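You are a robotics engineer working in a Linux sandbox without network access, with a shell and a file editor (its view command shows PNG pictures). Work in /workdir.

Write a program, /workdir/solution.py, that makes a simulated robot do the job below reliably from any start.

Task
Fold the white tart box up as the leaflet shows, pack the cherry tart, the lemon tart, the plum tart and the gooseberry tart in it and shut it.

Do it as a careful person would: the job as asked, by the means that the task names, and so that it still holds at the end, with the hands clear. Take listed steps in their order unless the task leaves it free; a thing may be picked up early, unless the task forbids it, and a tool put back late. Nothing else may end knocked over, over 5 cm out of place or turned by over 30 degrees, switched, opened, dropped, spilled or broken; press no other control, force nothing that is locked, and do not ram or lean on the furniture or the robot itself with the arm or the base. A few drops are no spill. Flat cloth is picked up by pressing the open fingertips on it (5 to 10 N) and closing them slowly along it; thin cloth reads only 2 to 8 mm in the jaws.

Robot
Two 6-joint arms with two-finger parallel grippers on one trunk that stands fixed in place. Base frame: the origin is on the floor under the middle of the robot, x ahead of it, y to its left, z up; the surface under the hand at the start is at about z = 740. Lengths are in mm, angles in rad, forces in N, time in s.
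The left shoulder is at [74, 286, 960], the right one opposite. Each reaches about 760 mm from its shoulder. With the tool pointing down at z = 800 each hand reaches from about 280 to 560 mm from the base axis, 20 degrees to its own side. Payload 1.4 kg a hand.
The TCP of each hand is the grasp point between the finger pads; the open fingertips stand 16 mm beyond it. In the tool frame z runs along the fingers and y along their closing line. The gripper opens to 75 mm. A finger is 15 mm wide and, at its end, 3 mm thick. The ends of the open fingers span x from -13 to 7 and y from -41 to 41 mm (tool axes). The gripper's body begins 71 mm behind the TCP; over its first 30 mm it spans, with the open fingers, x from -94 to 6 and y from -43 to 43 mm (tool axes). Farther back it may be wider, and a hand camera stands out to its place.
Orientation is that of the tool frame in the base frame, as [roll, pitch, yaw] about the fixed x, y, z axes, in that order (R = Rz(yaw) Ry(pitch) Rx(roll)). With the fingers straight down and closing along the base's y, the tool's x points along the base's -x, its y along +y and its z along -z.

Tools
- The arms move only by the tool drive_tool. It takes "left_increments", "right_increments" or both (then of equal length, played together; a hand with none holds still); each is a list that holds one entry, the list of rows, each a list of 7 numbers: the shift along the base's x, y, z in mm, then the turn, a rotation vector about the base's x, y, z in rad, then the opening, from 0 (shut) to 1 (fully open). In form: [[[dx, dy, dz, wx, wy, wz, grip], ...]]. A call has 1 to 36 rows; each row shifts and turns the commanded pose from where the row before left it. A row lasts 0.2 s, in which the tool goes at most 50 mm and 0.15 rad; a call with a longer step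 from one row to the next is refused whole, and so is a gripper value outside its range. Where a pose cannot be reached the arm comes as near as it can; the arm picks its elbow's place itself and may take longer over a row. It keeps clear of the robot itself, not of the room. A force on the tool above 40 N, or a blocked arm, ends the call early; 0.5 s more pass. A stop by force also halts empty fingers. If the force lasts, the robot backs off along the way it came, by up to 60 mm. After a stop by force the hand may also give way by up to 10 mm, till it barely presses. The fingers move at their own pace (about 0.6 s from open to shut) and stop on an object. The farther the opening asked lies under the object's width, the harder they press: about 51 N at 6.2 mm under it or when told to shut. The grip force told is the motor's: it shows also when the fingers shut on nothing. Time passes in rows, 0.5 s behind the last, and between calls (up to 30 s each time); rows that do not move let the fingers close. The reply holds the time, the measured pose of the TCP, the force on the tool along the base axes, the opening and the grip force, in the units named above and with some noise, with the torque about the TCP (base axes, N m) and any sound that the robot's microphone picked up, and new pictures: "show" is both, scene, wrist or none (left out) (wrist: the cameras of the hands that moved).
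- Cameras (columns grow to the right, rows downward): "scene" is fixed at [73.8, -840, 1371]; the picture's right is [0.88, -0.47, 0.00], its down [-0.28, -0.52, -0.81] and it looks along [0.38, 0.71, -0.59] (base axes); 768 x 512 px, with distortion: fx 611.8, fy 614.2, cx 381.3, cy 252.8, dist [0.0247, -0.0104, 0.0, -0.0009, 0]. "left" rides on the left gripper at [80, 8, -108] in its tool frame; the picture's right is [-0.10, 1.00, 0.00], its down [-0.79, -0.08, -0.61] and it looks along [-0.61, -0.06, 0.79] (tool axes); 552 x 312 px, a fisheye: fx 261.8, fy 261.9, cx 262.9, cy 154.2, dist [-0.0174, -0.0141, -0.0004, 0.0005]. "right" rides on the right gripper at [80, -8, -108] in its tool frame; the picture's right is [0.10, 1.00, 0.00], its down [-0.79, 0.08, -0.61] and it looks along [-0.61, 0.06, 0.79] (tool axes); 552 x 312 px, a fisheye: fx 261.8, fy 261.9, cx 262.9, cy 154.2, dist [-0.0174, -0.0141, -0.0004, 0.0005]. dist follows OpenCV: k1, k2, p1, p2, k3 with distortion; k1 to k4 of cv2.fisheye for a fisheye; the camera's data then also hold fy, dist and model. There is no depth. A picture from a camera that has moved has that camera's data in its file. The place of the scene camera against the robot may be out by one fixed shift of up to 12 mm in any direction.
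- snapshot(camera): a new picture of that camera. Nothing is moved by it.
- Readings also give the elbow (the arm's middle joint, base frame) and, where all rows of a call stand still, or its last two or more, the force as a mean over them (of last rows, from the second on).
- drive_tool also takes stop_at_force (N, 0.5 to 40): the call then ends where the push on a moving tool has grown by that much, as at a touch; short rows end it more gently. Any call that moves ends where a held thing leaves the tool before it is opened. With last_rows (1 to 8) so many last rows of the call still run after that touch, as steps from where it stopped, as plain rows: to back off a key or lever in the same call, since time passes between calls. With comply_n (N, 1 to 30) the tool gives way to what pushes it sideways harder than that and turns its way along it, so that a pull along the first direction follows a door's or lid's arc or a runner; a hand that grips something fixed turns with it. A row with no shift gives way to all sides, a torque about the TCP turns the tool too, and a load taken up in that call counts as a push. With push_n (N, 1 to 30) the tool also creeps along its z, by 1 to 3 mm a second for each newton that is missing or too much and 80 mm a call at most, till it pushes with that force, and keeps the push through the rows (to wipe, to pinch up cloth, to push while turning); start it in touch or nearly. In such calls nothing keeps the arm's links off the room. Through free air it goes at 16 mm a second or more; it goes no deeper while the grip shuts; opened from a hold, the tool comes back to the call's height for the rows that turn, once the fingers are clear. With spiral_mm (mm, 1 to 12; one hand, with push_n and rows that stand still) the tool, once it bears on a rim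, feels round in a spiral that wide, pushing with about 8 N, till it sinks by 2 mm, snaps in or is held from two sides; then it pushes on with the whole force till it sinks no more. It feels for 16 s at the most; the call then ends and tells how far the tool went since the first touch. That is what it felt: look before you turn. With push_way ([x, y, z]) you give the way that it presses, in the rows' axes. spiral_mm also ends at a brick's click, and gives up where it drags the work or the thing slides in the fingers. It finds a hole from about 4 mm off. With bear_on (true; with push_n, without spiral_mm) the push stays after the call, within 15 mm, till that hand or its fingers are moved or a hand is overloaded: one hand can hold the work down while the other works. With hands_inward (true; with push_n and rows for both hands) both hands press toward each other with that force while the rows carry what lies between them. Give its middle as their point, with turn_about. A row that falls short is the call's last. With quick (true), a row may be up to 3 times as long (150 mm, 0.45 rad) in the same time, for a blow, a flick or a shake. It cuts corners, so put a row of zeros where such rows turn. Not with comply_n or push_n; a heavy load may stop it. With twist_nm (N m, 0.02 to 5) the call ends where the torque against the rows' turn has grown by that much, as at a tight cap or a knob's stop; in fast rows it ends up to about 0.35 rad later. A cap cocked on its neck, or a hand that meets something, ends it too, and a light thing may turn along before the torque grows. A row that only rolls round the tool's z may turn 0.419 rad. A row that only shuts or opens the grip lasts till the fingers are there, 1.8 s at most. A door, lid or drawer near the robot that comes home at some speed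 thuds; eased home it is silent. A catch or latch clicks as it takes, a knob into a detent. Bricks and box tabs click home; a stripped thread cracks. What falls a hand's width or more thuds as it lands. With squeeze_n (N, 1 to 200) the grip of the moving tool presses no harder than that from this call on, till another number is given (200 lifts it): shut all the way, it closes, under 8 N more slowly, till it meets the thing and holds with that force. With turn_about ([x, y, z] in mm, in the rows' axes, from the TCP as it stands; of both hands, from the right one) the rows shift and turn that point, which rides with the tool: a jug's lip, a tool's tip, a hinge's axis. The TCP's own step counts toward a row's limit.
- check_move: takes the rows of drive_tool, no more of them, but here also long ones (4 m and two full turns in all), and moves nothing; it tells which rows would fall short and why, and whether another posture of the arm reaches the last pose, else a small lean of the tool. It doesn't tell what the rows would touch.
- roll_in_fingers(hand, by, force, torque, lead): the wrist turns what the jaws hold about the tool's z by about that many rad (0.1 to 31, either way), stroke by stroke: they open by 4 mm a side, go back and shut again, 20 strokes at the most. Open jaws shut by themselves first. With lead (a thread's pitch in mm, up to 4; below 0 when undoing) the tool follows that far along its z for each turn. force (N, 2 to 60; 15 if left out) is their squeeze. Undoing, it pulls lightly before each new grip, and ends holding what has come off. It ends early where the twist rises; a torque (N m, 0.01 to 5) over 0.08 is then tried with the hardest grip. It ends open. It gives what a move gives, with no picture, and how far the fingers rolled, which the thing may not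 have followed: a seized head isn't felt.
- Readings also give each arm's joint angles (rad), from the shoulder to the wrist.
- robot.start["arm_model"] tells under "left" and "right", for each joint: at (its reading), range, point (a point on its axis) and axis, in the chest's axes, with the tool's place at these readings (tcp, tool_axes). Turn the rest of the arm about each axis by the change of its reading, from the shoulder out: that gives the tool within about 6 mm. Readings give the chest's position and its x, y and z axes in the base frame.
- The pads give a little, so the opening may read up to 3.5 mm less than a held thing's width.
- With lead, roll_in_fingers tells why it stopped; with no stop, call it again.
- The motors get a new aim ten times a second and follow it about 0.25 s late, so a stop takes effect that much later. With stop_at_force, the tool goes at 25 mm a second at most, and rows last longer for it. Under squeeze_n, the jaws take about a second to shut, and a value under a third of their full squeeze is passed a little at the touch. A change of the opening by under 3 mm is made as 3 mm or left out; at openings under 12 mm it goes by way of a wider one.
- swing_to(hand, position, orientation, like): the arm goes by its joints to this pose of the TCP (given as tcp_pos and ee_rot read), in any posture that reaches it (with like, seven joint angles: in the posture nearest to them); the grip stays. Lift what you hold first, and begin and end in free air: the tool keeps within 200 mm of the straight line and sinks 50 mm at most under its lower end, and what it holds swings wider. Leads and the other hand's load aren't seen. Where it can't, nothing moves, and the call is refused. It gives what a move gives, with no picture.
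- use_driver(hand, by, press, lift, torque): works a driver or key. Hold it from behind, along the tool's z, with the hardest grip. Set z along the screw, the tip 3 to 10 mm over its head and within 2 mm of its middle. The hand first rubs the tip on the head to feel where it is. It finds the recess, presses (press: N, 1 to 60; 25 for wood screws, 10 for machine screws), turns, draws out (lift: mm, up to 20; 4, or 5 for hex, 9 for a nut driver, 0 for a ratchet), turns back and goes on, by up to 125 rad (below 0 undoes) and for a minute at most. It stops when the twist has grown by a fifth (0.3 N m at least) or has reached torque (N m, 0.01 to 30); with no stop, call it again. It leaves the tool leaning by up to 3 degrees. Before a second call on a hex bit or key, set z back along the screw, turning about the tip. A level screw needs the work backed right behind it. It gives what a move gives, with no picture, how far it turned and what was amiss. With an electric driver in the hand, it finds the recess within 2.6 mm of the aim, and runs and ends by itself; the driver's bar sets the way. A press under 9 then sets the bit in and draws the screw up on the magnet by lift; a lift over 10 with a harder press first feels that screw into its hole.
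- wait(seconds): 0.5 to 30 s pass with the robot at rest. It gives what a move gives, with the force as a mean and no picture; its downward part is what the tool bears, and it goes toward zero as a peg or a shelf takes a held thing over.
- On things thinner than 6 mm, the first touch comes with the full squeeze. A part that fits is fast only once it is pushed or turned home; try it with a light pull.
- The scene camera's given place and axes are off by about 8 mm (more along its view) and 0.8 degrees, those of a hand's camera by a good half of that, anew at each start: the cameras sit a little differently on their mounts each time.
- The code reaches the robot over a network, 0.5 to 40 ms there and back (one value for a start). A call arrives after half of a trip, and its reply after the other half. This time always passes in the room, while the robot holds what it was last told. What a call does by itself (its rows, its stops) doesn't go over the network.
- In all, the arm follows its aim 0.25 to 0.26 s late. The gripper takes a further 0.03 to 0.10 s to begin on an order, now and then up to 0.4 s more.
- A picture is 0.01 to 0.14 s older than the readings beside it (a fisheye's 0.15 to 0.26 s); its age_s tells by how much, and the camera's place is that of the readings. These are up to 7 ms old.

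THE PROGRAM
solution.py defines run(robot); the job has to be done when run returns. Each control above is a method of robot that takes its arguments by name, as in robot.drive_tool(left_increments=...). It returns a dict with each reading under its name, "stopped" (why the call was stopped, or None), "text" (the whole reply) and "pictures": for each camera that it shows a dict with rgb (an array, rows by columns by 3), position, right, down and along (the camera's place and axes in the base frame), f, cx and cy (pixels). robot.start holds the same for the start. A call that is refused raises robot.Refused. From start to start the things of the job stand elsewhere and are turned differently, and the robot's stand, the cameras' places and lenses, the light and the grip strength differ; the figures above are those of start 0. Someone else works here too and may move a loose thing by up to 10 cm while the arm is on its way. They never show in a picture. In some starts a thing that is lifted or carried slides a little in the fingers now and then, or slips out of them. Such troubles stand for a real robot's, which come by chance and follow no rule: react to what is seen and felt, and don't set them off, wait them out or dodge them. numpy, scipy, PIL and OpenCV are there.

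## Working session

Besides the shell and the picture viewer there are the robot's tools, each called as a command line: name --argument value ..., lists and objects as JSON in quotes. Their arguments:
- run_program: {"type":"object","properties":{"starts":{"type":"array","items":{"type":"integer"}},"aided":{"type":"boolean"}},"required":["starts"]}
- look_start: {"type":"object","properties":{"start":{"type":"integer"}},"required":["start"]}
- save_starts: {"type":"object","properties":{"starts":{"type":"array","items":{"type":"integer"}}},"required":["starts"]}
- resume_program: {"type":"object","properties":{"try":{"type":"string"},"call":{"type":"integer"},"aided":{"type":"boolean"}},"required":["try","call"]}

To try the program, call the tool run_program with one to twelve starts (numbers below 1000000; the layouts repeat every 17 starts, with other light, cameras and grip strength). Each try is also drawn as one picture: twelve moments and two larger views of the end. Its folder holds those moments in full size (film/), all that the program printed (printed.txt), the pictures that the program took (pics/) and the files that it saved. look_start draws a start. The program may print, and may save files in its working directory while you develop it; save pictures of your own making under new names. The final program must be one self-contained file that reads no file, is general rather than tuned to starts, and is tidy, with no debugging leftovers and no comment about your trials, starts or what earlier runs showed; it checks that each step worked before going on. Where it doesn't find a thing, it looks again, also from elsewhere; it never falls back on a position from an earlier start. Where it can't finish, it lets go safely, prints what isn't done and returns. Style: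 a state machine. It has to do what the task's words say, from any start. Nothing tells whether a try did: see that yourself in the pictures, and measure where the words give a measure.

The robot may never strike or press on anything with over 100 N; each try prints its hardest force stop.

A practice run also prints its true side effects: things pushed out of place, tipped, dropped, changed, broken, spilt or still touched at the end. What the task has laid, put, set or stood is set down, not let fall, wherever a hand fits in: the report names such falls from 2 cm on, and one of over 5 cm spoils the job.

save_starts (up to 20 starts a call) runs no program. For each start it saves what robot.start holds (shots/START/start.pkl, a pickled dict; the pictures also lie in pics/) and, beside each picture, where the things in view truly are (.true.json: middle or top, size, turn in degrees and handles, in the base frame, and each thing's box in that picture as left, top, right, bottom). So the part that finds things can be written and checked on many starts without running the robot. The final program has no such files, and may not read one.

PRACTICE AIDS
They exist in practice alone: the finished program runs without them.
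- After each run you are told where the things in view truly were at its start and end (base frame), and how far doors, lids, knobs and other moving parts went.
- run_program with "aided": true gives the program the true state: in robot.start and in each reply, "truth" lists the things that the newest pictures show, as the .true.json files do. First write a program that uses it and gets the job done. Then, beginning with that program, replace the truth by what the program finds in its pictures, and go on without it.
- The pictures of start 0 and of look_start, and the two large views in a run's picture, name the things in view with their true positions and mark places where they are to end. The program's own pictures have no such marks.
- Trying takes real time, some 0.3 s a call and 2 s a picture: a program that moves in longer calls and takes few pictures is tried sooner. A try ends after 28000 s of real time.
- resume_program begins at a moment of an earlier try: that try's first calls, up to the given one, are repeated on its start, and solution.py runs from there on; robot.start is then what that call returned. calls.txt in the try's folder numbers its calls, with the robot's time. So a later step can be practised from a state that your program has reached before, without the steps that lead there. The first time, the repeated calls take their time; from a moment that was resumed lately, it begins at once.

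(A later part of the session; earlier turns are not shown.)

```bash
cd /workdir/w; python lg.py 103 -v | cut -c1-330
```

```text
103_start103 find S1*4 MOVE*2 FS*4 NS ear*4 in*6 MOVE*2 fr lock FW*4 NW*4 fl*4 ba lid pack*4 shut*3 minq 0.59
   [FS] #151 >> row 13 (left hand): the arm was blocked
    [('C', '(32 26 z12)'), ('L', '(33 -39 z12)'), ('P', '(-34 -39 z12)'), ('G', '(-32 26 z12)')]
    The box is folded, packed and shut.
103_start104 find S1*4 MOVE*3 FS*4 NS ear*4 in*4 fr lock FW*4 NW*4 fl*4 ba lid pack*3 TARTS pack*4 TARTS pack REFIND pack shut*3 minq 0.5
   [in] #341 l q0.64 d(+0 +1 -0.5) ri=1/7 in=86/74!
   [fr] #348 r q0.84 d(+2 +2 -0.4) in=86/76!
   [fr] #358 l q0.55 d(+2 +2 -0.4) ri=1/7 in=86/76!
   [lock] #379 r q0.74 d(+3 +2 +0.3) in=69/61!
   [lock] #389 l q0.66 d(+3 -0 -0.7) ri=-1/6! in=69/61! NS=92/92
   [lock] #406 >> row 2 (left hand): the held thing left the tool
   [lock] #420 l q0.81 d(+2 +1 -0.5) fr=89/88 ri=89/81! in=91/99! FS=89/89
   [FW] #440 >> row 13 (right hand): the arm was blocked
   [fl] #493 r q0.88 d(+3 +0 -0.2) ri=88/81!
   [fl] #502 r q0.87 d(+1 +2 +0.1) ri=88/81! fl=16/16
   [fl] #510 r q0.90 d(+0 +3 +0.1) ri=88/81! fl=38/39
   [fl] #520 r q0.91 d(+1 +2 +0.0) ri=88/80! fl=47/47 NBE=90/89
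   [ba] #527 l q0.77 d(+3 +2 -0.2) ri=88/82 in=91/99!
   [ba] #537 r q0.77 d(+3 +2 -0.2) ri=88/82 in=91/99!
   [ba] #548 r q0.62 d(+0 -1 +0.5) ri=88/82 in=91/99! ba=?/24 li=5/2 NS=89/89
   [lid] #555 l q0.54 d(+3 -0 -0.1) in=91/99!
   [lid] #565 >>  the left forearm leant on something, up to 7 N
   [lid] #567 >>  the left forearm leant on something, up to 6 N
   [lid] #575 l q0.63/0.58/0.64/0.62 d(+4 +2 -0.1) in=91/99! ba=43/42 li=?/12
   [pack] #594 l q0.78 d(+4 +1 -0.1) in=91/99!
   [pack] #610 l q0.61 d(+4 +2 -0.0) in=91/99! ba=43/45
   [pack] #629 l q0.70 d(+4 +2 -0.1) ri=88/83 in=91/99! li=?/8
   [pack] #645 l q0.61 d(+4 +2 -0.1) ri=88/83 in=91/99!
   [pack] #662 >> row 29 (right hand): the held thing left the tool
   [pack] UPSET in check_grip < set_down < move_tart < pack
   [TARTS] #677 l q0.58 d(+4 +2 -0.1) ri=88/83 in=91/100!
   [TARTS] #715 find_tarts  g(388 -448)d(-4 -2) p~(609 -31)d(-4 -5) tilt180 C(360 20)d(+5 +2)in(-32 24 z12) L(423 26)d(+4 +1)in(32 25 z12)
   [pack] #719 spot_tart  p~(609 -31)d(-4 -5) tilt180 g(390 -450)d(-2 -4) C(360 20)d(+5 +2)in(-32 24 z12) L(423 26)d(+4 +1)in(32 25 z12)
   [pack] #722 spot_tart  p~(609 -31)d(-4 -5) tilt180 g(392 -448)d(-0 -2) C(360 20)d(+5 +2)in(-32 24 z12) L(423 26)d(+4 +1)in(32 25 z12)
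   [pack] #752 l q0.57 d(+4 +2 -0.1) ri=88/83 in=91/101!
   [pack] #752 count_packed  p~(609 -31)d(-4 -5) tilt180 C(359 20)d(+4 +2)in(-32 24 z12) L(423 26)d(+4 +1)in(32 25 z12) G(369 -39)d(+5 +1)in
   [pack] #759 spot_tart  p~(617 -26)d(+4 +0) tilt180 C(359 20)d(+4 +2)in(-32 24 z12) L(423 26)d(+4 +1)in(32 25 z12) G(369 -39)d(+5 +1)in(-2
   [pack] #786 spot_tart  p~(632 -246)d(+10 -2) tilt180 C(359 20)d(+4 +2)in(-32 24 z12) L(423 26)d(+4 +1)in(32 25 z12) G(369 -39)d(+5 +1)in(
   [pack] #790 spot_tart  p~(626 -248)d(+4 -5) tilt180 C(359 20)d(+4 +2)in(-32 24 z12) L(423 26)d(+4 +1)in(32 25 z12) G(369 -39)d(+5 +1)in(-
   [pack] #795 spot_tart  p~(626 -243)d(+4 +0) tilt180 C(359 20)d(+4 +2)in(-32 24 z12) L(423 26)d(+4 +1)in(32 25 z12) G(369 -39)d(+5 +1)in(-
   [pack] #818 spot_tart  p~(368 -428)d(+0 -2) tilt180 C(359 20)d(+4 +2)in(-32 24 z12) L(423 26)d(+4 +1)in(32 25 z12) G(369 -39)d(+5 +1)in(-
   [pack] #822 spot_tart  p~(364 -425)d(-4 +1) tilt180 C(359 20)d(+4 +2)in(-32 24 z12) L(423 26)d(+4 +1)in(32 25 z12) G(369 -39)d(+5 +1)in(-
   [pack] #825 spot_tart  p~(360 -422)d(-8 +4) tilt180 C(359 20)d(+4 +2)in(-32 24 z12) L(423 26)d(+4 +1)in(32 25 z12) G(369 -39)d(+5 +1)in(-
   [TARTS] #844 l q0.55 d(+4 +2 -0.1) ri=88/83 in=91/102!
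   [pack] #892 l FAIL0.49 d(+4 +2 -0.0) ri=88/83 in=91/102!
   ... 9 more
    [('C', '(-32 24 z12)'), ('L', '(32 25 z12)'), ('P', '(34 -40 z12)'), ('G', '(-28 -35 z12)')]
    The box is folded, packed and shut.
103_start105 find S1*5 MOVE*2 FS*6 NS*4 ear*4 in*4 MOVE in*4 fr REFIND fr lock FW*11 NW*5 fl*6 ba lid pack*4 shut*3 minq 0.43
   [S1] #87 >> row 21 (right hand): the held thing left the tool
   [in] #353 >> row 17 (left hand): the held thing left the tool
   [in] UPSET in look < crease < advance
   [in] #423 l q0.69 d(+1 +10 +1.2) ri=13/5! in=33/40
   [fr] #447 l FAIL0.42 d(+1 +14 +1.4)
   [fr] #447 l FAIL0.43 d(-9 +14 +1.4)
   [fr] UPSET in look < lift < raise_front < advance
   [FW] #629 >> row 22 (right hand): the arm was blocked
   [FW] #647 r q0.77 d(+2 +11 +1.6) FW=94/85!
   [NW] #651 r q0.75 d(+2 +11 +2.0) NS=89/88 FW=94/86!
   [NW] #658 r q0.76 d(+3 +8 +1.9) NW=6/4 FW=94/87!
   [shut] #951 l FAIL0.47 d(+2 +13 +1.5)
   [shut] #1017 l q0.90/0.90/0.90 d(+1 +12 +1.2) ba=?/90 fl=87/96!
    [('C', '(-34 -39 z12)'), ('L', '(29 24 z12)'), ('P', '(35 -37 z12)'), ('G', '(-32 25 z12)')]
    The box is folded, packed and shut.
103_start106 find MOVE*3 S1*5 MOVE FS*5 NS*4 ear*6 in*5 fr REFIND fr lock FW*4 NW*4 fl*5 ba lid REFIND lid pack*5 shut*3 minq 0.51
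   [ear] #389 l q0.72 d(+7 -9 -1.5) NS=79/84 NFE=91/-1!
   [ear] #394 r q0.79 d(+8 -10 -1.7) NFE=91/-2! FS=82/83
   [ear] #404 l q0.71 d(+8 -10 -1.7) NFE=91/-2!
   [ear] UPSET in grip_card < lead < fold_ear < advance
   [fr] #503 l FAIL0.50 d(+7 -8 -2.2) in=85/79
   [fr] #503 l FAIL0.49 d(+17 -8 -2.2) in=85/79
   [fr] UPSET in look < lift < raise_front < advance
   [lock] #604 l q0.83 d(+7 -9 -2.2) fr=89/90 ri=89/81! in=91/99! NFE=90/88 FS=89/89
   [FW] #626 >> row 15 (right hand): the arm was blocked 
   [NW] #648 r q0.81 d(+7 -11 -1.4) in=91/99!
   [NW] #658 r q0.81 d(+7 -12 -1.6) in=91/99! NW=9/9
   [NW] #668 r q0.78 d(+6 -9 -1.5) in=91/99! NW=32/34
   [NW] #679 r q0.83 d(+7 -11 -1.6) in=91/99! NW=86/86
   [fl] #683 r q0.84 d(+6 -12 -1.3) ri=89/81!
   [fl] #693 r q0.85 d(+5 -9 -1.0) ri=89/80! fl=15/16
   [fl] #703 r q0.88 d(+6 -11 -1.1) ri=88/80! fl=37/38
   [fl] #713 r q0.88 d(+5 -10 -1.2) in=91/99! fl=42/43
   [fl] #723 r q0.87 d(+6 -10 -1.2) in=91/99! fl=45/45
   [ba] #730 l q0.81 d(+7 -11 -1.5) ri=88/79! in=91/98!
   [ba] #740 r q0.75 d(+8 -11 -1.4) ri=88/79! in=91/98!
   [ba] #748 r q0.66 d(+6 -12 -0.7) ri=88/79! in=91/98! ba=?/25 li=5/3 NS=89/88
   [lid] #755 l FAIL0.47 d(+6 -12 -0.7) ri=88/79! in=91/98!
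   [lid] #755 l FAIL0.39 d(+5 -2 -8.7) ri=88/79! in=91/98!
   [lid] UPSET in look < team_up < __enter__ < raise_lid
   [REFIND] #762 l q0.74 d(+5 -5 -1.2) ri=88/79! in=91/98!
   [REFIND] #762 r q0.83 d(+4 -9 -1.3) ri=88/78! in=91/98!
   [lid] #769 l q0.51 d(+6 -9 -1.5) ri=88/78! in=91/98!
   [lid] #779 >>  the left forearm leant on something, up to 5 N
   [lid] #781 >>  the left forearm leant on something, up to 5 N
   [lid] #789 l q0.68/0.64/0.69/0.66 d(+8 -9 -2.4) ri=88/78! in=91/98! ba=43/43 li=?/12
   [pack] #836 l q0.60 d(+8 -10 -2.1) ri=88/78! in=91/98!
   [pack] #851 l q0.68 d(+9 -9 -2.2) ri=88/78! in=91/98! li=?/9
   [pack] #874 r q0.64 d(+8 -9 -2.3) ri=88/78! in=91/98!
   [pack] #893 l q0.63 d(+8 -8 -2.3) ri=88/78! in=91/98!
   [pack] #912 l q0.81 d(+8 -10 -2.3) ri=88/79! in=91/98! li=12/11
   [pack] #927 l q0.67 d(+8 -10 -2.2) ri=88/79! in=91/98!
   [pack] #947 r q0.78 d(+8 -10 -2.3) ri=88/80! in=91/99! NFE=90/85
   [pack] #966 l q0.61 d(+7 -10 -1.3) ri=88/80! in=91/99!
   [shut] #973 r q0.74/0.74/0.74 d(+7 -10 -1.3) ri=88/79!
   [shut] #980 l q0.62 d(+7 -10 -1.3) ri=88/80! in=91/98!
   ... 4 more
    [('C', '(-32 -40 z12)'), ('L', '(37 -40 z12)'), ('P', '(-29 25 z12)'), ('G', '(36 28 z12)')]
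    The box is folded, packed and shut.
103_start107 find S1*6 MOVE*2 FS*7 NS*3 ear*4 in*5 fr lock FW*5 NW*6 fl*6 ba lid pack*5 shut*3 minq 0.52
   [lock] #475 >> row 1 (left hand): the held thing left the tool
   [lock] #479 >> row 1 (left hand): the held thing left the tool
   [lock] #491 l q0.84 d(+1 +13 +2.1) fr=89/88 ri=88/81! in=91/99! FS=89/89
   [FW] #525 >> row 22 (right hand): the arm was blocked
   [fl] #606 r q0.85 d(-1 +11 +2.9) ri=88/81! fl=15/17
   [fl] #616 r q0.84 d(+0 +11 +2.8) ri=88/80! fl=37/37
   [fl] #626 r q0.85 d(-0 +12 +2.8) ri=88/80! fl=43/43
   [fl] #633 r q0.85 d(-0 +11 +2.7) ri=88/79! fl=29/30
   [fl] #643 r q0.83 d(-0 +11 +2.7) ri=88/79! fl=54/54
   [ba] #650 l q0.78 d(+0 +11 +2.5) ri=88/81! in=91/99!
   [ba] #660 r q0.63 d(+0 +11 +2.6) ri=88/81! in=91/99!
   [ba] #671 r q0.61 d(-1 +10 +3.1) ri=88/81 in=91/99! ba=?/24 li=5/2 NW=87/86
   [lid] #678 l q0.52 d(+0 +11 +2.8) ri=88/82 in=91/99!
   [lid] #689 >>  the left forearm leant on something, up to 6 N
   [lid] #691 >>  the left forearm leant on something, up to 6 N
   [lid] #699 l q0.69/0.69/0.70/0.71 d(-1 +13 +2.6) ri=88/82 in=91/99! ba=43/39 li=?/14
   [pack] #731 r q0.82 d(-0 +14 +2.4) ri=88/83 in=91/99!
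   [pack] #749 l q0.68 d(-1 +14 +2.3) ri=88/83 in=91/99! ba=43/43 li=?/11
   [pack] #768 l q0.68 d(-1 +13 +2.5) ri=88/83 in=91/99!
   [pack] #784 l q0.66 d(-1 +14 +2.5) ri=88/83 in=91/99!
   [pack] #803 l q0.73 d(-1 +14 +2.5) ri=88/83 in=91/100!
   [pack] #819 l q0.64 d(-1 +14 +2.5) ri=88/83 in=91/100!
   [pack] #861 l q0.66 d(-1 +14 +2.6) in=91/100!
   [shut] #875 l q0.68 d(-0 +13 +2.6) in=91/100!
   [shut] #913 r q0.88/0.33/0.87 d(+1 +11 +1.4) ba=87/89 li=87/85 fl=91/78!
   [shut] #920 l q0.80/0.85/0.86 d(+1 +11 +1.6) in=91/100! fl=91/87
   [shut] #942 l q0.91/0.91/0.91 d(-1 +12 +1.7) in=91/100! fl=87/96! FFE=90/95
    [('C', '(-33 29 z12)'), ('L', '(-30 -37 z12)'), ('P', '(36 -39 z12)'), ('G', '(36 28 z12)')]
    The box is folded, packed and shut.
103_start108 find S1*6 MOVE*2 FS*3 NS*5 ear*4 in*5 fr lock FW*6 NW*6 fl*6 ba lid pack*3 TARTS pack*2 shut*4 minq 0.56
   [S1] #99 >> row 21 (left hand): the held thing left the tool
   [in] #384 l q0.73 d(+2 +3 +0.8) ri=3/8 in=87/75!
   [fr] #391 r q0.72 d(+4 +5 +1.1) in=87/77!
   [fr] #399 l q0.61 d(+4 +5 +1.1) in=87/77!
   [lock] #429 l q0.75 d(+5 +4 +0.6) ri=1/7 in=66/59! NS=92/92
   [lock] #458 l q0.88 d(+6 +4 +1.3) fr=90/88 ri=87/81 in=92/99! FS=89/89
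   [FW] #498 >> row 13 (right hand): the arm was blocked 
   [fl] #593 r q0.89 d(+5 +5 +1.4) ri=87/80! fl=43/45 NBE=90/89
   [fl] #603 r q0.91 d(+5 +6 +0.6) ri=87/79! fl=23/24
   [fl] #613 r q0.89 d(+6 +5 +0.6) ri=87/79! fl=52/53
   [lid] #659 >>  the left forearm leant on something, up to 5 N
   [lid] #661 >>  the left forearm leant on something, up to 4 N
   [pack] #744 l q0.69 d(+7 +7 +1.2) in=92/99!
   [pack] #763 >> row 12 (right hand): the held thing left the tool
   [pack] UPSET in check_grip < set_down < move_tart < pack
   [TARTS] #778 l q0.73 d(+7 +7 +1.2) in=92/100!
   [pack] #806 r q0.70 d(+7 +6 +1.2) in=92/100!
   [pack] #825 l q0.70 d(+7 +6 +1.2) in=92/100!
   [pack] #844 l q0.71 d(+7 +6 +1.2) in=92/100!
   [pack] #858 l q0.71 d(+7 +6 +1.2) in=92/101!
   [shut] #865 r q0.79/0.68/0.75 d(+7 +7 +1.2) ba=43/96! li=12/82! fl=51/78!
   [shut] #872 l q0.56/0.52/0.54 d(+7 +6 +1.2) in=92/100! ba=43/88! li=?/91 fl=?/96
   [shut] #895 l q0.72 d(+6 +4 +1.2) in=92/100!
   [shut] #931 r q0.92/0.42/0.91 d(+7 +4 +0.5) in=92/100! ba=87/91 li=88/85 fl=91/78!
   [shut] #938 l q0.90/0.84/0.83 d(+8 +4 +0.8) in=92/100! fl=91/96
   [shut] #960 l q0.90/0.90/0.89 d(+7 +5 +0.8) in=92/100! fl=88/96!
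    [('C', '(32 -38 z12)'), ('L', '(33 24 z12)'), ('P', '(-33 -40 z12)'), ('G', '(-34 27 z12)')]
    The box is folded, packed and shut.
103_start109 find S1*7 MOVE*2 FS*7 NS*3 ear*4 in*7 fr lock FW*7 NW*4 fl*6 ba lid REFIND lid pack*4 shut*3 minq 0.46
   [in] #395 l q0.69 d(+1 -8 -2.0) in=14/4!
   [lock] #517 l q0.84 d(+2 -6 -1.6) fr=89/89 ri=89/81! in=90/99! FS=89/89
   [FW] #562 r q0.85 d(+2 -7 -1.1) FW=7/15!
   [FW] #569 >> row 15 (right hand): the arm was blocked 
   [fl] #623 r q0.85 d(+5 -5 -0.8) ri=89/81!
   [fl] #632 r q0.85 d(+3 -4 -0.5) ri=89/81! fl=13/13
   [fl] #640 r q0.86 d(+3 -5 -0.5) ri=89/80! fl=34/35
   [fl] #650 r q0.88 d(+3 -4 -0.5) ri=89/79! fl=43/43 NBE=90/89
   [fl] #657 r q0.89 d(+2 -4 -0.5) ri=89/79! fl=30/32 FW=88/88
   [fl] #664 r q0.87 d(+2 -4 -0.5) ri=89/78! fl=47/47
   [ba] #671 l q0.72 d(+4 -4 -0.8) ri=89/80! in=90/98!
   [ba] #681 r q0.66 d(+4 -4 -0.8) ri=89/80! in=90/99!
   [ba] #692 r q0.68 d(+2 -7 -1.4) ri=89/80! in=90/98! ba=?/25 NS=89/88
   [lid] #699 l FAIL0.37 d(+2 -7 -1.4) ri=89/80! in=90/98!
   [lid] #699 l FAIL0.13 d(+19 -45 +2.6) ri=89/80! in=90/98!
   [lid] UPSET in look < team_up < __enter__ < raise_lid
   [REFIND] #706 l q0.68 d(+4 -1 -0.9) ri=89/80! in=90/98! FFE=90/86
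   [REFIND] #706 r q0.83 d(+4 -4 -0.8) ri=89/79! in=90/98!
   [lid] #713 l q0.46 d(+4 -4 -0.8) ri=89/81! in=90/97!
   [lid] #734 l q0.66/0.65/0.64/0.65 d(+3 -3 -1.7) ri=89/81! in=90/97! ba=43/44 li=?/7
   [pack] #753 l q0.73 d(+3 -5 -1.7) ri=89/81! in=90/98!
   [pack] #769 l q0.63 d(+3 -4 -1.6) ri=89/81! in=90/98!
   [pack] #789 r q0.77 d(+3 -4 -1.5) ri=89/82!
   [pack] #808 l q0.57 d(+3 -4 -1.5) ri=89/82! in=90/98!
   [pack] #829 r q0.84 d(+3 -3 -1.5) ri=89/82! in=90/98! NFE=90/87 FFE=90/85
   [pack] #847 l q0.55 d(+2 -3 -1.5) ri=89/82! in=90/97!
   [pack] #866 l q0.62 d(+3 -4 -1.5) ri=89/82! in=90/97!
   [pack] #880 l q0.57 d(+3 -3 -1.5) ri=89/82! in=90/97!
   [shut] #887 r q0.90/0.89/0.83 d(+3 -4 -1.4) ri=89/82! ba=43/40 li=9/13
   [shut] #894 l q0.67 d(+3 -4 -1.4) ri=89/82! in=90/97
   [shut] #931 r q0.80/0.30/0.80 d(+5 -7 -2.4) ri=89/82! ba=87/88 li=86/86 fl=91/93
   [shut] #953 r q0.79/0.77/0.79 d(+3 -4 -2.0) ri=89/82! li=92/87 fl=87/78!
   [shut] #960 l q0.85/0.87/0.86 d(+3 -5 -1.8) ri=89/82 in=90/97! li=92/91 fl=87/91 FFE=90/83
    [('C', '(37 -42 z12)'), ('L', '(32 26 z12)'), ('P', '(-30 25 z12)'), ('G', '(-32 -39 z12)')]
    The box is folded, packed and shut.
103_start110 find S1*5 MOVE*2 FS*2 NS*4 ear*4 in*6 fr lock FW*4 NW*4 fl*3 ba lid pack TARTS pack*4 shut*4 minq 0.53
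   [in] #326 >> row 13 (left hand): the force on the tool passed its limit at 40 N (the readings are from after the stop)
   [fr] #389 l q0.56/0.54/0.53 d(+2 +13 +3.1) fr=27/27 ri=1/7 in=69/60!
   [lock] #396 r q0.71 d(+3 +13 +3.0) ri=1/7 in=69/60!
   [lock] #406 l q0.63 d(+3 +12 +2.9) ri=1/7 in=69/60! NS=92/92
   [lock] #431 >> row 4 (left hand): the held thing left the tool
   [FW] #467 >> row 13 (right hand): the held thing left the tool
   [lid] #581 >>  the left forearm leant on something, up to 5 N
   [lid] #583 >>  the left forearm leant on something, up to 5 N
   [pack] #605 >> row 12 (left hand): the held thing left the tool
   [pack] UPSET in check_grip < set_down < move_tart < pack
   [shut] #808 r q0.75/0.72/0.75 d(+2 +11 +2.0) ba=43/93! li=14/85! fl=42/78!
   [shut] #815 l q0.64/0.59/0.60 d(+2 +11 +2.0) li=?/89 fl=42/96!
   [shut] #830 r q0.74/0.70/0.67 d(+0 +8 +2.7) ba=43/34! li=14/27! fl=44/40
    [('C', '(-34 -38 z12)'), ('L', '(32 25 z12)'), ('P', '(32 -38 z12)'), ('G', '(-37 29 z12)')]
    The box is folded, packed and shut.
103_start111 find S1*5 MOVE*2 FS*10 NS*2 ear*4 in*5 fr lock FW*13 NW*8 fl*5 ba lid pack*4 REFIND PUT pack shut*3 minq 0.51
   [FS] #190 >> row 7 (left hand): the force on the tool passed its limit at 40 N (the readings are from after the stop)
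   [lock] #486 >> row 2 (left hand): the held thing left the tool
   [lock] #499 l q0.84 d(+16 +8 +0.8) fr=89/89 ri=88/81! in=91/99! FS=89/89
   [FW] #609 >> row 22 (right hand): the arm was blocked 
   [fl] #705 r q0.87 d(+14 +8 +1.8) ri=88/80!
   [fl] #715 r q0.87 d(+14 +9 +1.9) ri=88/80! fl=15/16
   [fl] #725 r q0.88 d(+15 +8 +1.9) ri=88/79! fl=36/37
   [fl] #732 r q0.88 d(+14 +8 +1.9) ri=88/79! fl=44/45
   [fl] #742 r q0.87 d(+14 +9 +1.9) ri=88/78! NBE=90/89 FS=89/92
   [ba] #749 l q0.79 d(+16 +9 +1.7) ri=88/81 in=91/98! FFE=90/86
   [ba] #758 r q0.57 d(+16 +8 +1.7) ri=88/81 in=91/98!
   [ba] #766 r q0.56 d(+14 +6 +2.5) ri=88/82 in=91/99! ba=?/24 li=4/2 NS=89/88 NW=87/85
   [lid] #784 >>  the left forearm leant on something, up to 8 N
   [lid] #786 >>  the left forearm leant on something, up to 7 N
   [pack] #899 r FAIL0.06 d(+19 +10 +3.2)
   [pack] #899 r FAIL0.28 d(+56 +43 -8.8)
   [pack] UPSET in look < set_down < move_tart < pack
   [shut] #1012 r q0.91/0.32/0.89 d(+17 +7 +0.7) ba=87/88 li=86/86 fl=91/78!
   [shut] #1041 l q0.91/0.91/0.90 d(+16 +9 +0.9) fl=87/96!
    [('C', '(34 -41 z12)'), ('L', '(35 24 z12)'), ('P', '(-29 -38 z12)'), ('G', '(-30 25 z12)')]
    The box is folded, packed and shut.
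103_start112 find S1*4 MOVE S1*2 FS*16 NS*2 ear*4 in*6 fr REFIND fr lock FW*4 NW*4 fl*4 ba lid pack*6 shut*3 minq 0.52
   [FS] #130 >> row 13 (left hand): the arm was blocked 
   [FS] #141 >> row 1 (left hand): the arm was blocked 
   [FS] #152 >> row 13 (left hand): the arm was blocked 
   [FS] #163 >> row 1 (left hand): the arm was blocked 
   [FS] #174 >> row 7 (left hand): the arm was blocked 
   [FS] #187 >> row 6 (left hand): the arm was blocked 
   [FS] #198 >> row 1 (left hand): the arm was blocked 
   [FS] #224 >> row 15 (left hand): the arm was blocked 
   [FS] #233 l q0.66 d(-10 +6 +2.1) FS=0/19!
   [in] #437 l q0.76 d(-18 +10 +1.5) in=14/12 FS=73/80!
   [in] #448 l q0.73 d(-19 +9 +1.5) in=28/28 FS=68/79!
   [in] #459 l q0.73 d(-17 +10 +1.8) ri=4/5 in=41/40 FS=68/78!
   [in] #470 l q0.59 d(-18 +10 +1.7) in=86/84 FS=68/78!
   [fr] #477 r q0.73 d(-17 +10 +1.8) FS=68/77!
   [fr] #487 l FAIL0.50 d(-17 +10 +1.8) FS=68/77!
   [fr] #487 l FAIL0.50 d(-17 +10 +1.8) FS=68/77!
   [fr] UPSET in look < lift < raise_front < advance
   [FW] #609 >> row 13 (right hand): the held thing left the tool
   [shut] #936 r q0.74/0.74/0.76 d(-15 +11 +2.3) ba=44/38 li=14/21!
   [shut] #981 r q0.90/0.28/0.90 d(-14 +9 +1.6) ba=87/89 li=86/85 fl=91/78!
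    [('C', '(35 25 z12)'), ('L', '(-30 24 z12)'), ('P', '(-34 -40 z12)'), ('G', '(35 -40 z12)')]
    The box is folded, packed and shut.
103_start113 find S1*4 MOVE FS*6 NS*3 ear*4 in*5 MOVE*2 REFIND fr lock FW*7 NW*3 fl*4 ba lid pack*3 TARTS pack*3 shut*3 minq 0.51
   [FS] #111 >> row 15 (left hand): the arm was blocked 
   [FS] #125 >> row 15 (left hand): the arm was blocked 
   [FS] #139 >> row 13 (left hand): the arm was blocked 
   [FS] #155 >> row 23 (left hand): the arm was blocked 
   [ear] #216 r FAIL0.15 d(+5 +4 -0.6)
   [MOVE] #390 l FAIL0.47 d(+10 +11 +1.0)
   [MOVE] #390 l FAIL0.47 d(+0 +21 +5.0)
   [MOVE] UPSET in look < carry_carton < move_carton < advance
   [lock] #448 l q0.72 (398 -1 y-1 tilt1) d(+7 +7 +0.9) NS=92/91
   [FW] #509 >> row 14 (right hand): the arm was blocked 
   [FW] #523 >> row 21 (right hand): the arm was blocked 
   [pack] #741 >> row 1 (right hand): the held thing left the tool
   [pack] UPSET in check_grip < let_down < set_down < move_tart
    [('C', '(36 25 z12)'), ('L', '(32 -35 z12)'), ('P', '(-28 23 z12)'), ('G', '(-31 -41 z12)')]
    The box is folded, packed and shut.
103_start114 find MOVE*3 S1*4 MOVE FS*6 NS*4 ear*4 in*6 fr lock FW*6 NW*5 fl*4 ba lid pack*4 shut*3 minq 0.54
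   [FS] #218 >> row 23 (right hand): the arm was blocked
   [FW] #546 >> row 16 (right hand): the arm was blocked 
   [FW] #560 >> row 22 (right hand): the arm was blocked
   [FW] #574 >> row 20 (right hand): the arm was blocked 
   [FW] #592 r q0.77 d(-3 -5 -0.7) FW=94/85!
   [NW] #596 r q0.59 d(-2 -4 -0.3) FW=94/86!
   [NW] #606 r q0.71 d(-3 -3 +0.2) NW=4/5 FW=94/87!
   [shut] #914 r q0.90/0.32/0.90 d(-5 -1 -0.5) ba=87/89 li=86/85 fl=91/78!
    [('C', '(35 -39 z12)'), ('L', '(33 22 z12)'), ('P', '(-33 25 z12)'), ('G', '(-32 -39 z12)')]
    The box is folded, packed and shut.
```

```bash
cd /workdir/w; sed -n '/raise a side/,/fold in/p' ../runs/103_start112/log.txt | cut -c1-170 | head -90; cat x11.py
```

```text
#51 t70 raise a side
    goal [384. -10. 740.] edge 296.0 in way []
    room 21 near side(right,-30,180,5,38)
    #55 r q0.78 (471 -92 y20) d(-12 -1 +1.0)
#63 t93 raise a side
    room 23 near side(left,60,180,20,38)
    #70 l q0.82 (470 -92 y20) d(-16 -5 +1.3) NS=10/11
#76 t123 raise a side
    #78 l q0.80 (470 -92 y20) d(-16 -4 +1.5) NS=28/34
#87 t168 raise a side
    #89 l q0.82 (484 -91 y18) d(-15 -1 +1.7) NS=47/49
#89 t168 bring the carton within reach
    room 40 (near side,left,15,180,15)
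    #93 l q0.80 (484 -91 y18) d(-16 +0 +1.2)
    #106 l q0.71 (411 -3 y-1) d(-23 +0 +1.1)
#106 t193 raise a side
    #110 l q0.77 (411 -3 y-1) d(-22 +3 +0.8)
#118 t238 raise a side
    #120 l q0.82 (411 -3 y-1) d(-21 +4 +0.8) NS=76/76
#120 t239 raise the far side
    room 18 far side(left,60,180,5,38)
    #124 l q0.74 (411 -3 y-1) d(-21 +5 +0.9)
    #130 >> stopped in row 13 (left hand): the arm was blocked (hand on something outside); the commanded pose is now the measured one 
#135 t260 raise the far side
    #137 l q0.71 (411 -3 y-1) d(-16 -1 +0.7)
    #141 >> stopped in row 1 (left hand): the arm was blocked (hand on something outside); the commanded pose is now the measured one 
#144 t278 raise the far side
    #146 l q0.71 (410 -3 y-1) d(-19 -0 +0.8) FS=0/-4
    #152 >> stopped in row 13 (left hand): the arm was blocked (hand on something outside); the commanded pose is now the measured one 
#157 t291 raise the far side
    #159 l q0.70 (409 -2 y-1) d(-15 -2 +1.0) FS=-0/3
    #163 >> stopped in row 1 (left hand): the arm was blocked (hand on something outside); the commanded pose is now the measured one 
#166 t309 raise the far side
    #168 l q0.72 (409 -2 y-1) d(-15 -2 +1.1) FS=0/-1
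    #174 >> stopped in row 7 (left hand): the arm was blocked (hand on something outside); the commanded pose is now the measured one 
#179 t321 raise the far side
    #181 l q0.70 (410 -2 y-1) d(-18 -1 +1.0)
    #187 >> stopped in row 6 (left hand): the arm was blocked (hand on something outside); the commanded pose is now the measured one 
#192 t333 raise the far side
    #194 l q0.70 (410 -2 y-1) d(-16 -2 +0.6) FS=-0/3
    #198 >> stopped in row 1 (left hand): the arm was blocked (hand on something outside); the commanded pose is now the measured one 
#201 t351 raise the far side
    #203 l q0.74 (409 -2 y-1) d(-12 -3 +0.8)
#203 t352 raise the far side
    room 18 far side(right,-60,0,5,38)
    #210 r q0.64 (409 -2 y-1) d(-9 +2 +1.4)
#210 t370 raise the far side
    room 16 far side(left,60,0,5,38)
    #217 l q0.74 (409 -2 y-1) d(-11 +5 +1.9)
    #224 >> stopped in row 15 (left hand): the arm was blocked (hand on something outside); the commanded pose is now the measured one 
#229 t408 raise the far side
    room 21 far side(left,60,180,5,38)
    #233 l q0.66 (406 -4 y-1) d(-10 +6 +2.1) FS=0/19!
#241 t432 raise the far side
    #243 l q0.74 (406 -4 y-1) d(-13 +6 +2.6) FS=7/9
#251 t448 raise the far side
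    #253 l q0.67 (404 -4 y0) d(-16 +7 +2.0) FS=25/27
#261 t464 raise the far side
    #263 l q0.71 (403 -4 y0) d(-15 +6 +1.9) FS=40/40
#272 t508 raise the far side
    #274 l q0.68 (402 -5 y0) d(-19 +9 +1.8) FS=76/75
#283 t550 raise the far side
    #285 l q0.70 (400 -5 y0) d(-16 +7 +2.3) FS=81/79
#285 t550 raise the near side
    room 35 near side(left,60,180,20,38)
    #289 l q0.81 (400 -5 y0) d(-17 +8 +2.3)
#298 t597 raise the near side
    #300 l q0.83 (401 -5 y0) d(-17 +9 +2.3)
#300 t598 fold in the far back ear
from harness import *
a=sys.argv[1:]; last=None
for n,name,k,r in calls(a[0].replace('s','_start')):
    if int(a[1])<=n<=int(a[2]) and 't' in r:
        T={t['name'].replace('white tart box','').strip() or 'box':t for t in r.get('truth') or []}; T={SH.get(k_,k_):t for k_,t in T.items()}
        b=T.get('box'); f=lambda v:','.join('%.0f'%x for x in v)
        hs=[h for h in HANDS if h+'_increments' in k]
        st=(b and '%s y%.0f%s'%(f(b['centre'][:2]),b['yaw']%360-180,' t%d'%b['tilt'] if b['tilt'] else ''),' '.join('%s=%.0f'%(AB[x],T[x]['now']) if x in AB else '%s%s'%(x[0],f(T[x]['centre'])) for x in [y.replace('_',' ') for y in a[3:]] if x in T))
        print(n,*['%s%d %s w%.0f F%s'%(h[0],len(k[h+'_increments'][0]),f(r[h+'_tcp_pos']),r[h+'_opening'],f(r[h+'_force'])) for h in hs] or [name],*(st if st!=last else ()),r.get('heard') or '',(r.get('stopped') or '')[11:60]); last=st
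```

```bash
cd /workdir/w; sed -n '200,499p' src/b_see.py
```

```text
        behind, depth = first_hit(frames, eye, place + 2 * step)
        free = (behind < 0) & (first_hit(frames, eye, place + 5 * step)[0] < 0)
        flat = (np.abs(angles[OWNER]) < 17) | (KIND == SLOT)
        raw = (KIND == CUT) & (-dot(ray, outward) * CARD * self.focal[0] / far > 1.2)
        over_table = place[:, 2] < -260 * ray[:, 2]
        look = np.select([free & over_table, free, raw, KIND == CUT, flat], [OUTLINE, OVERLAP, RAW, OVERLAP, GROOVE], BEND)
        seen &= free | (look != OVERLAP) | ((depth - 1) * far > 6) & (behind >= 0)
        seen &= (look != RAW) | ((depth - 1) * far > 5)
        seen &= np.abs(dot(ray, along)) < 0.95
        pixel = self.project((place - eye) @ R)
        tangent = self.project((place + along - eye) @ R) - pixel
        worth = np.minimum(np.linalg.norm(tangent, axis=1), 1) * np.where(np.abs(dot(ray, face)) < 0.12, 0.3, 1)
        normal = unit(tangent)[:, ::-1] * (-1, 1)
        normal *= np.sign(dot(self.project((place + across - eye) @ R) - pixel, normal))[:, None]
        if in_picture:
            seen &= self.sample(self.hidden, pixel, 1) < 0.5
        return Edges(*(a[seen] for a in (np.arange(len(seen)), SPOT + lip, look, place, across, pixel, normal, worth)))

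    def evidence(self, edges, reach):
        """Up to four offsets across each edge at which the picture shows such an edge, and how clearly."""
        line = edges.pixel[:, None] + np.arange(-reach - 4, reach + 5)[:, None] * edges.normal[:, None]
        aside = (edges.normal[:, ::-1] * (2, -2))[:, None]

        def profile(image, outside=0):
            values = sum(self.sample(image, line + j * aside, outside) for j in (-1, 0, 1)) / 3
            return lambda j: values[:, 4 + j:values.shape[1] - 4 + j]
        light, blue, card, hidden = profile(self.light), profile(self.blue), profile(self.card), profile(self.hidden, 1)
        level = np.maximum(light(-2), light(2)) + 1e-3
        drop = (light(-1) - light(1)) / level
        outline = ((blue(-1) - blue(1)) / (blue(-2) + 1e-3)).clip(0) * (card(-3) - card(3)).clip(0, 1) / 0.15
        overlap = np.maximum(np.abs(drop) * np.maximum(card(-3), card(3)) / 0.06, outline)
        groove = (np.minimum(light(-4), light(4)) - light(0)).clip(0) / level * np.minimum(card(-4), card(4)) / 0.05
        raw = drop.clip(0) * card(-3) / 0.15
        sign = np.choose(edges.look[:, None], [outline, overlap, groove, np.maximum(overlap, groove), raw])
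        sign *= hidden(0) < 0.1
        a, b, c = sign[:, :-2], sign[:, 1:-1], sign[:, 2:]
        peaks = np.where((b > a) & (b >= c), b, 0)
        best = np.argsort(-peaks, 1)[:, :4]
        a, b, c, peaks = (np.take_along_axis(x, best, 1) for x in (a, b, c, peaks))
        offset = best + 1 - reach + 0.5 * (a - c) / np.minimum(a - 2 * b + c, -1e-6)
        return offset.clip(-reach, reach), np.tanh(peaks) ** 2

    def fit(self, R0, eye0, angles0, spread, unsure=()):
        """Fits the camera's turn and shift and the fold angles, whose prior covariance is `spread`.

        Gives the change, the information that the picture holds, the edges and how well each was matched.
        """
        y, prior = np.zeros(len(spread)), np.linalg.inv(spread)
        for reach in (40, 20, 10, 6, 4):
            R, eye, angles = rot(y[:3]) @ R0, eye0 + y[3:6], angles0 + y[6:]
            edges = self.edges(R, eye, angles)
            if len(edges.mark) < 10:
                return 0 * y, 0 * prior, edges, np.zeros(len(edges.mark))
            offset, clarity = self.evidence(edges, reach)
            clarity[MOVES[OWNER[edges.mark]][:, list(unsure)].any(1)] = 0
            slope = np.stack([((self.project((edges.place + d - eye) @ R) - edges.pixel) * edges.normal).sum(1)
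                              for d in np.eye(3) / 10], 1) * 10
            J = np.c_[-np.cross(edges.place - eye, slope), -slope, MOVES[OWNER[edges.mark]]]
            J[:, 6] = 0
            for p, Rp, tp in zip(FOLDS, *(f[1:] for f in panel_frames(angles))):
                swing = np.cross(Rp @ p.axis, edges.place - Rp @ p.hinge - tp)
                J[:, 6 + p.index] *= np.radians((swing * slope).sum(1))
            step, doubt = np.zeros(len(y)), np.sqrt(np.einsum('ni,ij,nj->n', J, spread, J))
            for width in reach * vec(0.6, 0.45, 0.35, 0.25, 0.2):
                sigma = np.hypot(EDGE_NOISE[edges.look], np.minimum(width, doubt))
                miss = offset - (J @ step)[:, None]
                odds = clarity * np.exp(-0.5 * (miss / sigma[:, None]) ** 2)
                weight = odds.sum(1) / (odds.sum(1) + 0.08) / sigma ** 2 / 3
                miss = (odds * miss).sum(1) / (odds.sum(1) + 1e-9)
                info = J.T @ (J * weight[:, None])
                step = step + np.linalg.solve(info + prior, J.T @ (weight * miss) - prior @ (y + step))
            y = y + step
        return y, info, edges, (clarity * (np.abs(offset - (J @ step)[:, None]) < 2)).max(1)


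# ---------------------------------------------------------------- keeping track

ARM_DOUBT = np.r_[[0.04] * 6, [0.002] * 3, [0.004] * 3, [0.01] * 3, [4.5] * 3]
BOX, ANGLES = 36, 42
CLEAR_FIT, GOOD_FIT, FAIR_FIT = 0.6, 0.5, 0.33


class Tracker:
    """A Kalman filter over the arms' errors, the carton's pose and its fold angles.

    An arm's errors are its joints' offsets, their play, and the turn and shift of its camera on the mount.
    What a step left open waits for the next picture: `ranges` of single folds, and `guesses` at several together.
    """

    def __init__(self, arms, start):
        self.arms = arms
        self.origin, self.R = vec(420, 50, TABLE), np.eye(3)
        self.angles = np.zeros(len(PANELS))
        self.P = np.diag(np.r_[ARM_DOUBT, ARM_DOUBT, [1e-4] * 3, [0.3] * 3, [0.3] * len(PANELS)] ** 2)
        self.ranges, self.guesses = {}, []
        self.last_q = {h: arms[h].q for h in HANDS}
        self.fingers_seen = dict.fromkeys(HANDS, 0)
        self.mount = {}
        for h in HANDS:
            arm, p = arms[h], start['pictures'][h]
            axes = Rotation.from_matrix(np.array([p['right'], p['down'], p['along']]).T).as_matrix()
            self.mount[h] = arm.axes.T @ axes, arm.axes.T @ (p['position'] - arm.tcp)

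    def __getitem__(self, name):
        return self.angles[INDEX[name]]

    @property
    def yaw(self):
        return np.degrees(np.arctan2(self.R[1, 0], self.R[0, 0]))

    def at(self, *spot):
        return self.origin + self.R @ np.hstack(spot)

    def placed(self, name, spot, folds=()):
        """Where a spot of the flat blank lies, and how its panel is turned, with some folds set to other angles."""
        angles = self.angles.copy()
        for fold, angle in dict(folds).items():
            angles[INDEX[fold]] = angle
        R, t = (f[INDEX[name]] for f in panel_frames(angles))
        return self.at(R @ spot + t), self.R @ R

    def outlines(self):
        return [self.origin + (p.outline @ R.T + t) @ self.R.T
                for p, R, t in zip(PANELS.values(), *panel_frames(self.angles))]

    def marks(self):
        R, t = panel_frames(self.angles)
        return self.origin + (np.einsum('nij,nj->ni', R[OWNER], SPOT) + t[OWNER]) @ self.R.T

    def moved(self, shift, twist):
        """The carton as it would lie after a shift and a twist."""
        twin = copy.copy(self)
        twin.origin, twin.R = self.origin + shift, turn(Z, twist) @ self.R
        return twin

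    def gap(self, spheres, skipped):
        """The least distance from a hand's hull to the panels that stand up."""
        least = np.inf
        local = (spheres - self.origin) @ self.R
        for p, R, t in zip(PANELS.values(), *panel_frames(self.angles)):
            if p.name not in skipped and (p.outline @ R[2] + t[2]).max() > 10:
                c = (local - t) @ R
                away = np.linalg.norm(c - c.clip(p.outline.min(0), p.outline.max(0)), axis=-1)
                least = min(least, (away - HULL_RADIUS + 10 * (HULL[:, 5] != 0)).min())
        return least

    def expect(self, name, angle, doubt, between=None):
        i = ANGLES + INDEX[name]
        self.angles[INDEX[name]] = angle
        self.P[i] = self.P[:, i] = 0
        self.P[i, i] = doubt ** 2
        if between:
            self.ranges[name] = between

    def loosen(self, shift=0.0, yaw=0.0, folds=0.0):
        self.P[BOX:, BOX:] += np.diag(np.r_[0, 0, np.radians(yaw), shift, shift, 0, [folds] * len(PANELS)] ** 2)

    def camera_in_tool(self, hand):
        (axes, eye), errors = self.mount[hand], self.arms[hand].errors
        return rot(errors[12:15]) @ axes, eye + errors[15:]

    def camera(self, hand):
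        """The camera's axes and place in the base frame."""
        arm = self.arms[hand]
        tcp, R = arm.forward(arm.true_joints())[:2]
        axes, eye = self.camera_in_tool(hand)
        return R @ axes, tcp + R @ eye

    def local(self, hand):
        axes, eye = self.camera(hand)
        return self.R.T @ axes, self.R.T @ (eye - self.origin)

    def screens(self, hand, tarts):
        """The spheres that wrap both arms and some tarts, as this hand's camera has them before it."""
        axes, eye = self.camera(hand)
        spheres = [np.c_[a.hull(a.true_joints(), a.opening), HULL_RADIUS] for a in self.arms.values()]
        spheres += [np.r_[a.forward(a.true_joints())[0] - 8 * Z, 33] for a in self.arms.values() if a.holding]
        spheres = np.vstack(spheres + [np.r_[foot + 8 * Z, 32] for foot in tarts])
        spheres[:, :3] = (spheres[:, :3] - eye) @ axes
        return spheres[np.linalg.norm(spheres[:, :3], axis=1) > spheres[:, 3] + 45]

    def correct(self, change):
        for k, h in enumerate(HANDS):
            self.arms[h].errors += change[18 * k:18 * k + 18]
        self.R = rot(change[BOX:BOX + 3]) @ self.R
        self.origin = self.origin + change[BOX + 3:ANGLES]
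        self.angles = self.angles + change[ANGLES:]

    def forget_play(self, hand):
        """The play in the joints is drawn anew, the more so the farther the arm has gone."""
        arm, k = self.arms[hand], 18 * HANDS.index(hand)
        play = slice(k + 6, k + 12)
        keep = 0.97 * np.exp(-np.linalg.norm(arm.q - self.last_q[hand]) / 0.8)
        self.last_q[hand] = arm.q
        arm.errors[6:12] *= keep
        self.P[play] *= keep
        self.P[:, play] *= keep
        self.P[play, play] += (1 - keep ** 2) * np.diag(ARM_DOUBT[6:12] ** 2)

    def see_fingers(self, hand, view):
        """Ties the camera to the fingertips, where both show clearly."""
        if self.fingers_seen[hand] >= 3 or self.arms[hand].opening < OPEN - 1:
            return
        axes, eye = self.camera_in_tool(hand)
        show = lambda d: view.project((FINGER_ENDS - eye - d[3:]) @ rot(d[:3]) @ axes).ravel()
        expected = show(np.zeros(6))
        ends = [view.finger_end(p) for p in expected.reshape(2, 2)]
        if any(e is None for e in ends):
            return
        H, k = np.zeros((4, len(self.P))), 18 * HANDS.index(hand)
        H[:, k + 12:k + 18] = np.array([show(d) - expected for d in np.eye(6) / 1000]).T * 1000
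        miss, S = np.ravel(ends) - expected, H @ self.P @ H.T + np.eye(4) * 0.7 ** 2
        if miss @ np.linalg.solve(S, miss) < 16:
            gain = self.P @ H.T @ np.linalg.inv(S)
            self.correct(gain @ miss)
            self.P -= gain @ S @ gain.T
            self.fingers_seen[hand] += 1

    def sensitivity(self, hand):
        """How the camera's pose in the carton's frame, and the fold angles, follow from the state."""
        arm, k = self.arms[hand], 18 * HANDS.index(hand)
        _, R, points, axes = arm.forward(arm.true_joints())
        eye = self.camera(hand)[1]
        H = np.zeros((6 + len(PANELS), len(self.P)))
        H[:6, k:k + 6] = H[:6, k + 6:k + 12] = np.r_[axes.T, np.cross(axes, eye - points).T]
        H[:3, k + 12:k + 15] = H[3:6, k + 15:k + 18] = R
        H[:6, BOX:ANGLES] = -np.eye(6)
        H[3:6, BOX:BOX + 3] = -np.cross(np.eye(3), eye - self.origin).T
        H[:3], H[3:6] = self.R.T @ H[:3], self.R.T @ H[3:6]
        H[6:, ANGLES:] = np.eye(len(PANELS))
        return H

    def scan(self, hand, view):
        """Tries each doubtful fold through its range of angles, and keeps the one that the picture bears out."""
        H = self.sensitivity(hand)
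        R, eye = self.local(hand)
        y = view.fit(R, eye, self.angles, H @ self.P @ H.T, unsure=[INDEX[name] for name in self.ranges])[0]
        R, eye = rot(y[:3]) @ R, eye + y[3:6]
        for name, (low, high) in self.ranges.items():
            i, angles, scores = INDEX[name], self.angles + y[6:], {}
            for angles[i] in np.arange(low, high + 1, 3.0):
                edges = view.edges(R, eye, angles)
                offset, clarity = view.evidence(edges, 6)
                match = (clarity * np.exp(-0.5 * (offset / 2.5) ** 2)).max(1)
                scores[angles[i]] = np.where(edges.look == OUTLINE, match - 0.5, (match - 0.3) / 2).sum()
            self.expect(name, max(scores, key=scores.get), 3)

    def trial(self, hand, view, guess):
        """Fits the carton to a picture.

        Gives the share of its edges that match, a merit that also counts how many do, and the new state and covariance.
        """
        for name, (angle, doubt) in guess.items():
            self.expect(name, angle, doubt)
        if self.ranges:
            self.scan(hand, view)
        H = self.sensitivity(hand)
        S = H @ self.P @ H.T
        y, info, edges, matched = view.fit(*self.local(hand), self.angles, S)
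        faint = (edges.look != OUTLINE) | (view.sample(view.card, edges.pixel + 4 * edges.normal) > 0.5)
        worth = edges.worth * np.select([KIND[edges.mark] == SLOT, edges.look == GROOVE, faint], [1.5, 0.15, 0.5], 1)
        ways = [worth * (np.abs(ALONG[edges.mark, k]) > 0.6) for k in (0, 1)]
        gain = self.P @ H.T @ np.linalg.inv(S)
        P = self.P - gain @ (S - np.linalg.inv(np.linalg.inv(S) + info)) @ gain.T
        share = min((w @ matched + 1.2) / (w.sum() + 3) for w in ways)
        return share, share + worth @ (matched - 0.45) / 150, self.angles.copy(), gain @ y, (P + P.T) / 2

    def see_carton(self, hand, view, least=GOOD_FIT):
        """Takes in the best fit of the carton to a picture, if it is good enough."""
        before, trials = (self.angles, self.P), []
        for guess in self.guesses or [{}]:
            self.angles, self.P = (a.copy() for a in before)
            trials.append(self.trial(hand, view, guess))
        share, _, self.angles, change, self.P = max(trials, key=lambda trial: trial[1])
        if share < least:
            self.angles, self.P = before
            return False
        self.correct(change)
        self.ranges, self.guesses = {}, []
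        return True

    def search(self, views, reach, twist, step=10.0):
        """Moves the carton to where, within this reach and twist, its outline best parts light from dark."""
        shifts = np.arange(-reach, reach + 1, step)
        shifts = np.array([vec(u, v, 0) for u in shifts for v in shifts])
        twists = np.arange(-twist, twist + 1, 4.0)
        score = np.zeros((len(twists), len(shifts)))
        for hand, view in views.items():
            R, eye = self.local(hand)
            edges = view.edges(R, eye, self.angles, in_picture=False)
            pick = np.flatnonzero(edges.look == OUTLINE)[::3]
            spots = np.r_[edges.place[pick] - 12 * edges.across[pick], edges.place[pick] + 12 * edges.across[pick]]
            lightness = cv2.blur((2 * view.card - 1) * (1 - view.hidden), (5, 5))
            for row, angle in zip(score, twists):
                seen = view.sample(lightness, view.project(((spots @ turn(Z, angle).T - eye) @ R)[None]
                                                           + (shifts @ R)[:, None]))
                row += np.minimum(seen[:, :len(pick)], -seen[:, len(pick):]).sum(1)
        i, j = np.unravel_index(np.argmax(score), score.shape)
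        self.origin, self.R = self.at(shifts[j]), self.R @ turn(Z, twists[i])
        self.loosen(shift=10, yaw=3)
```

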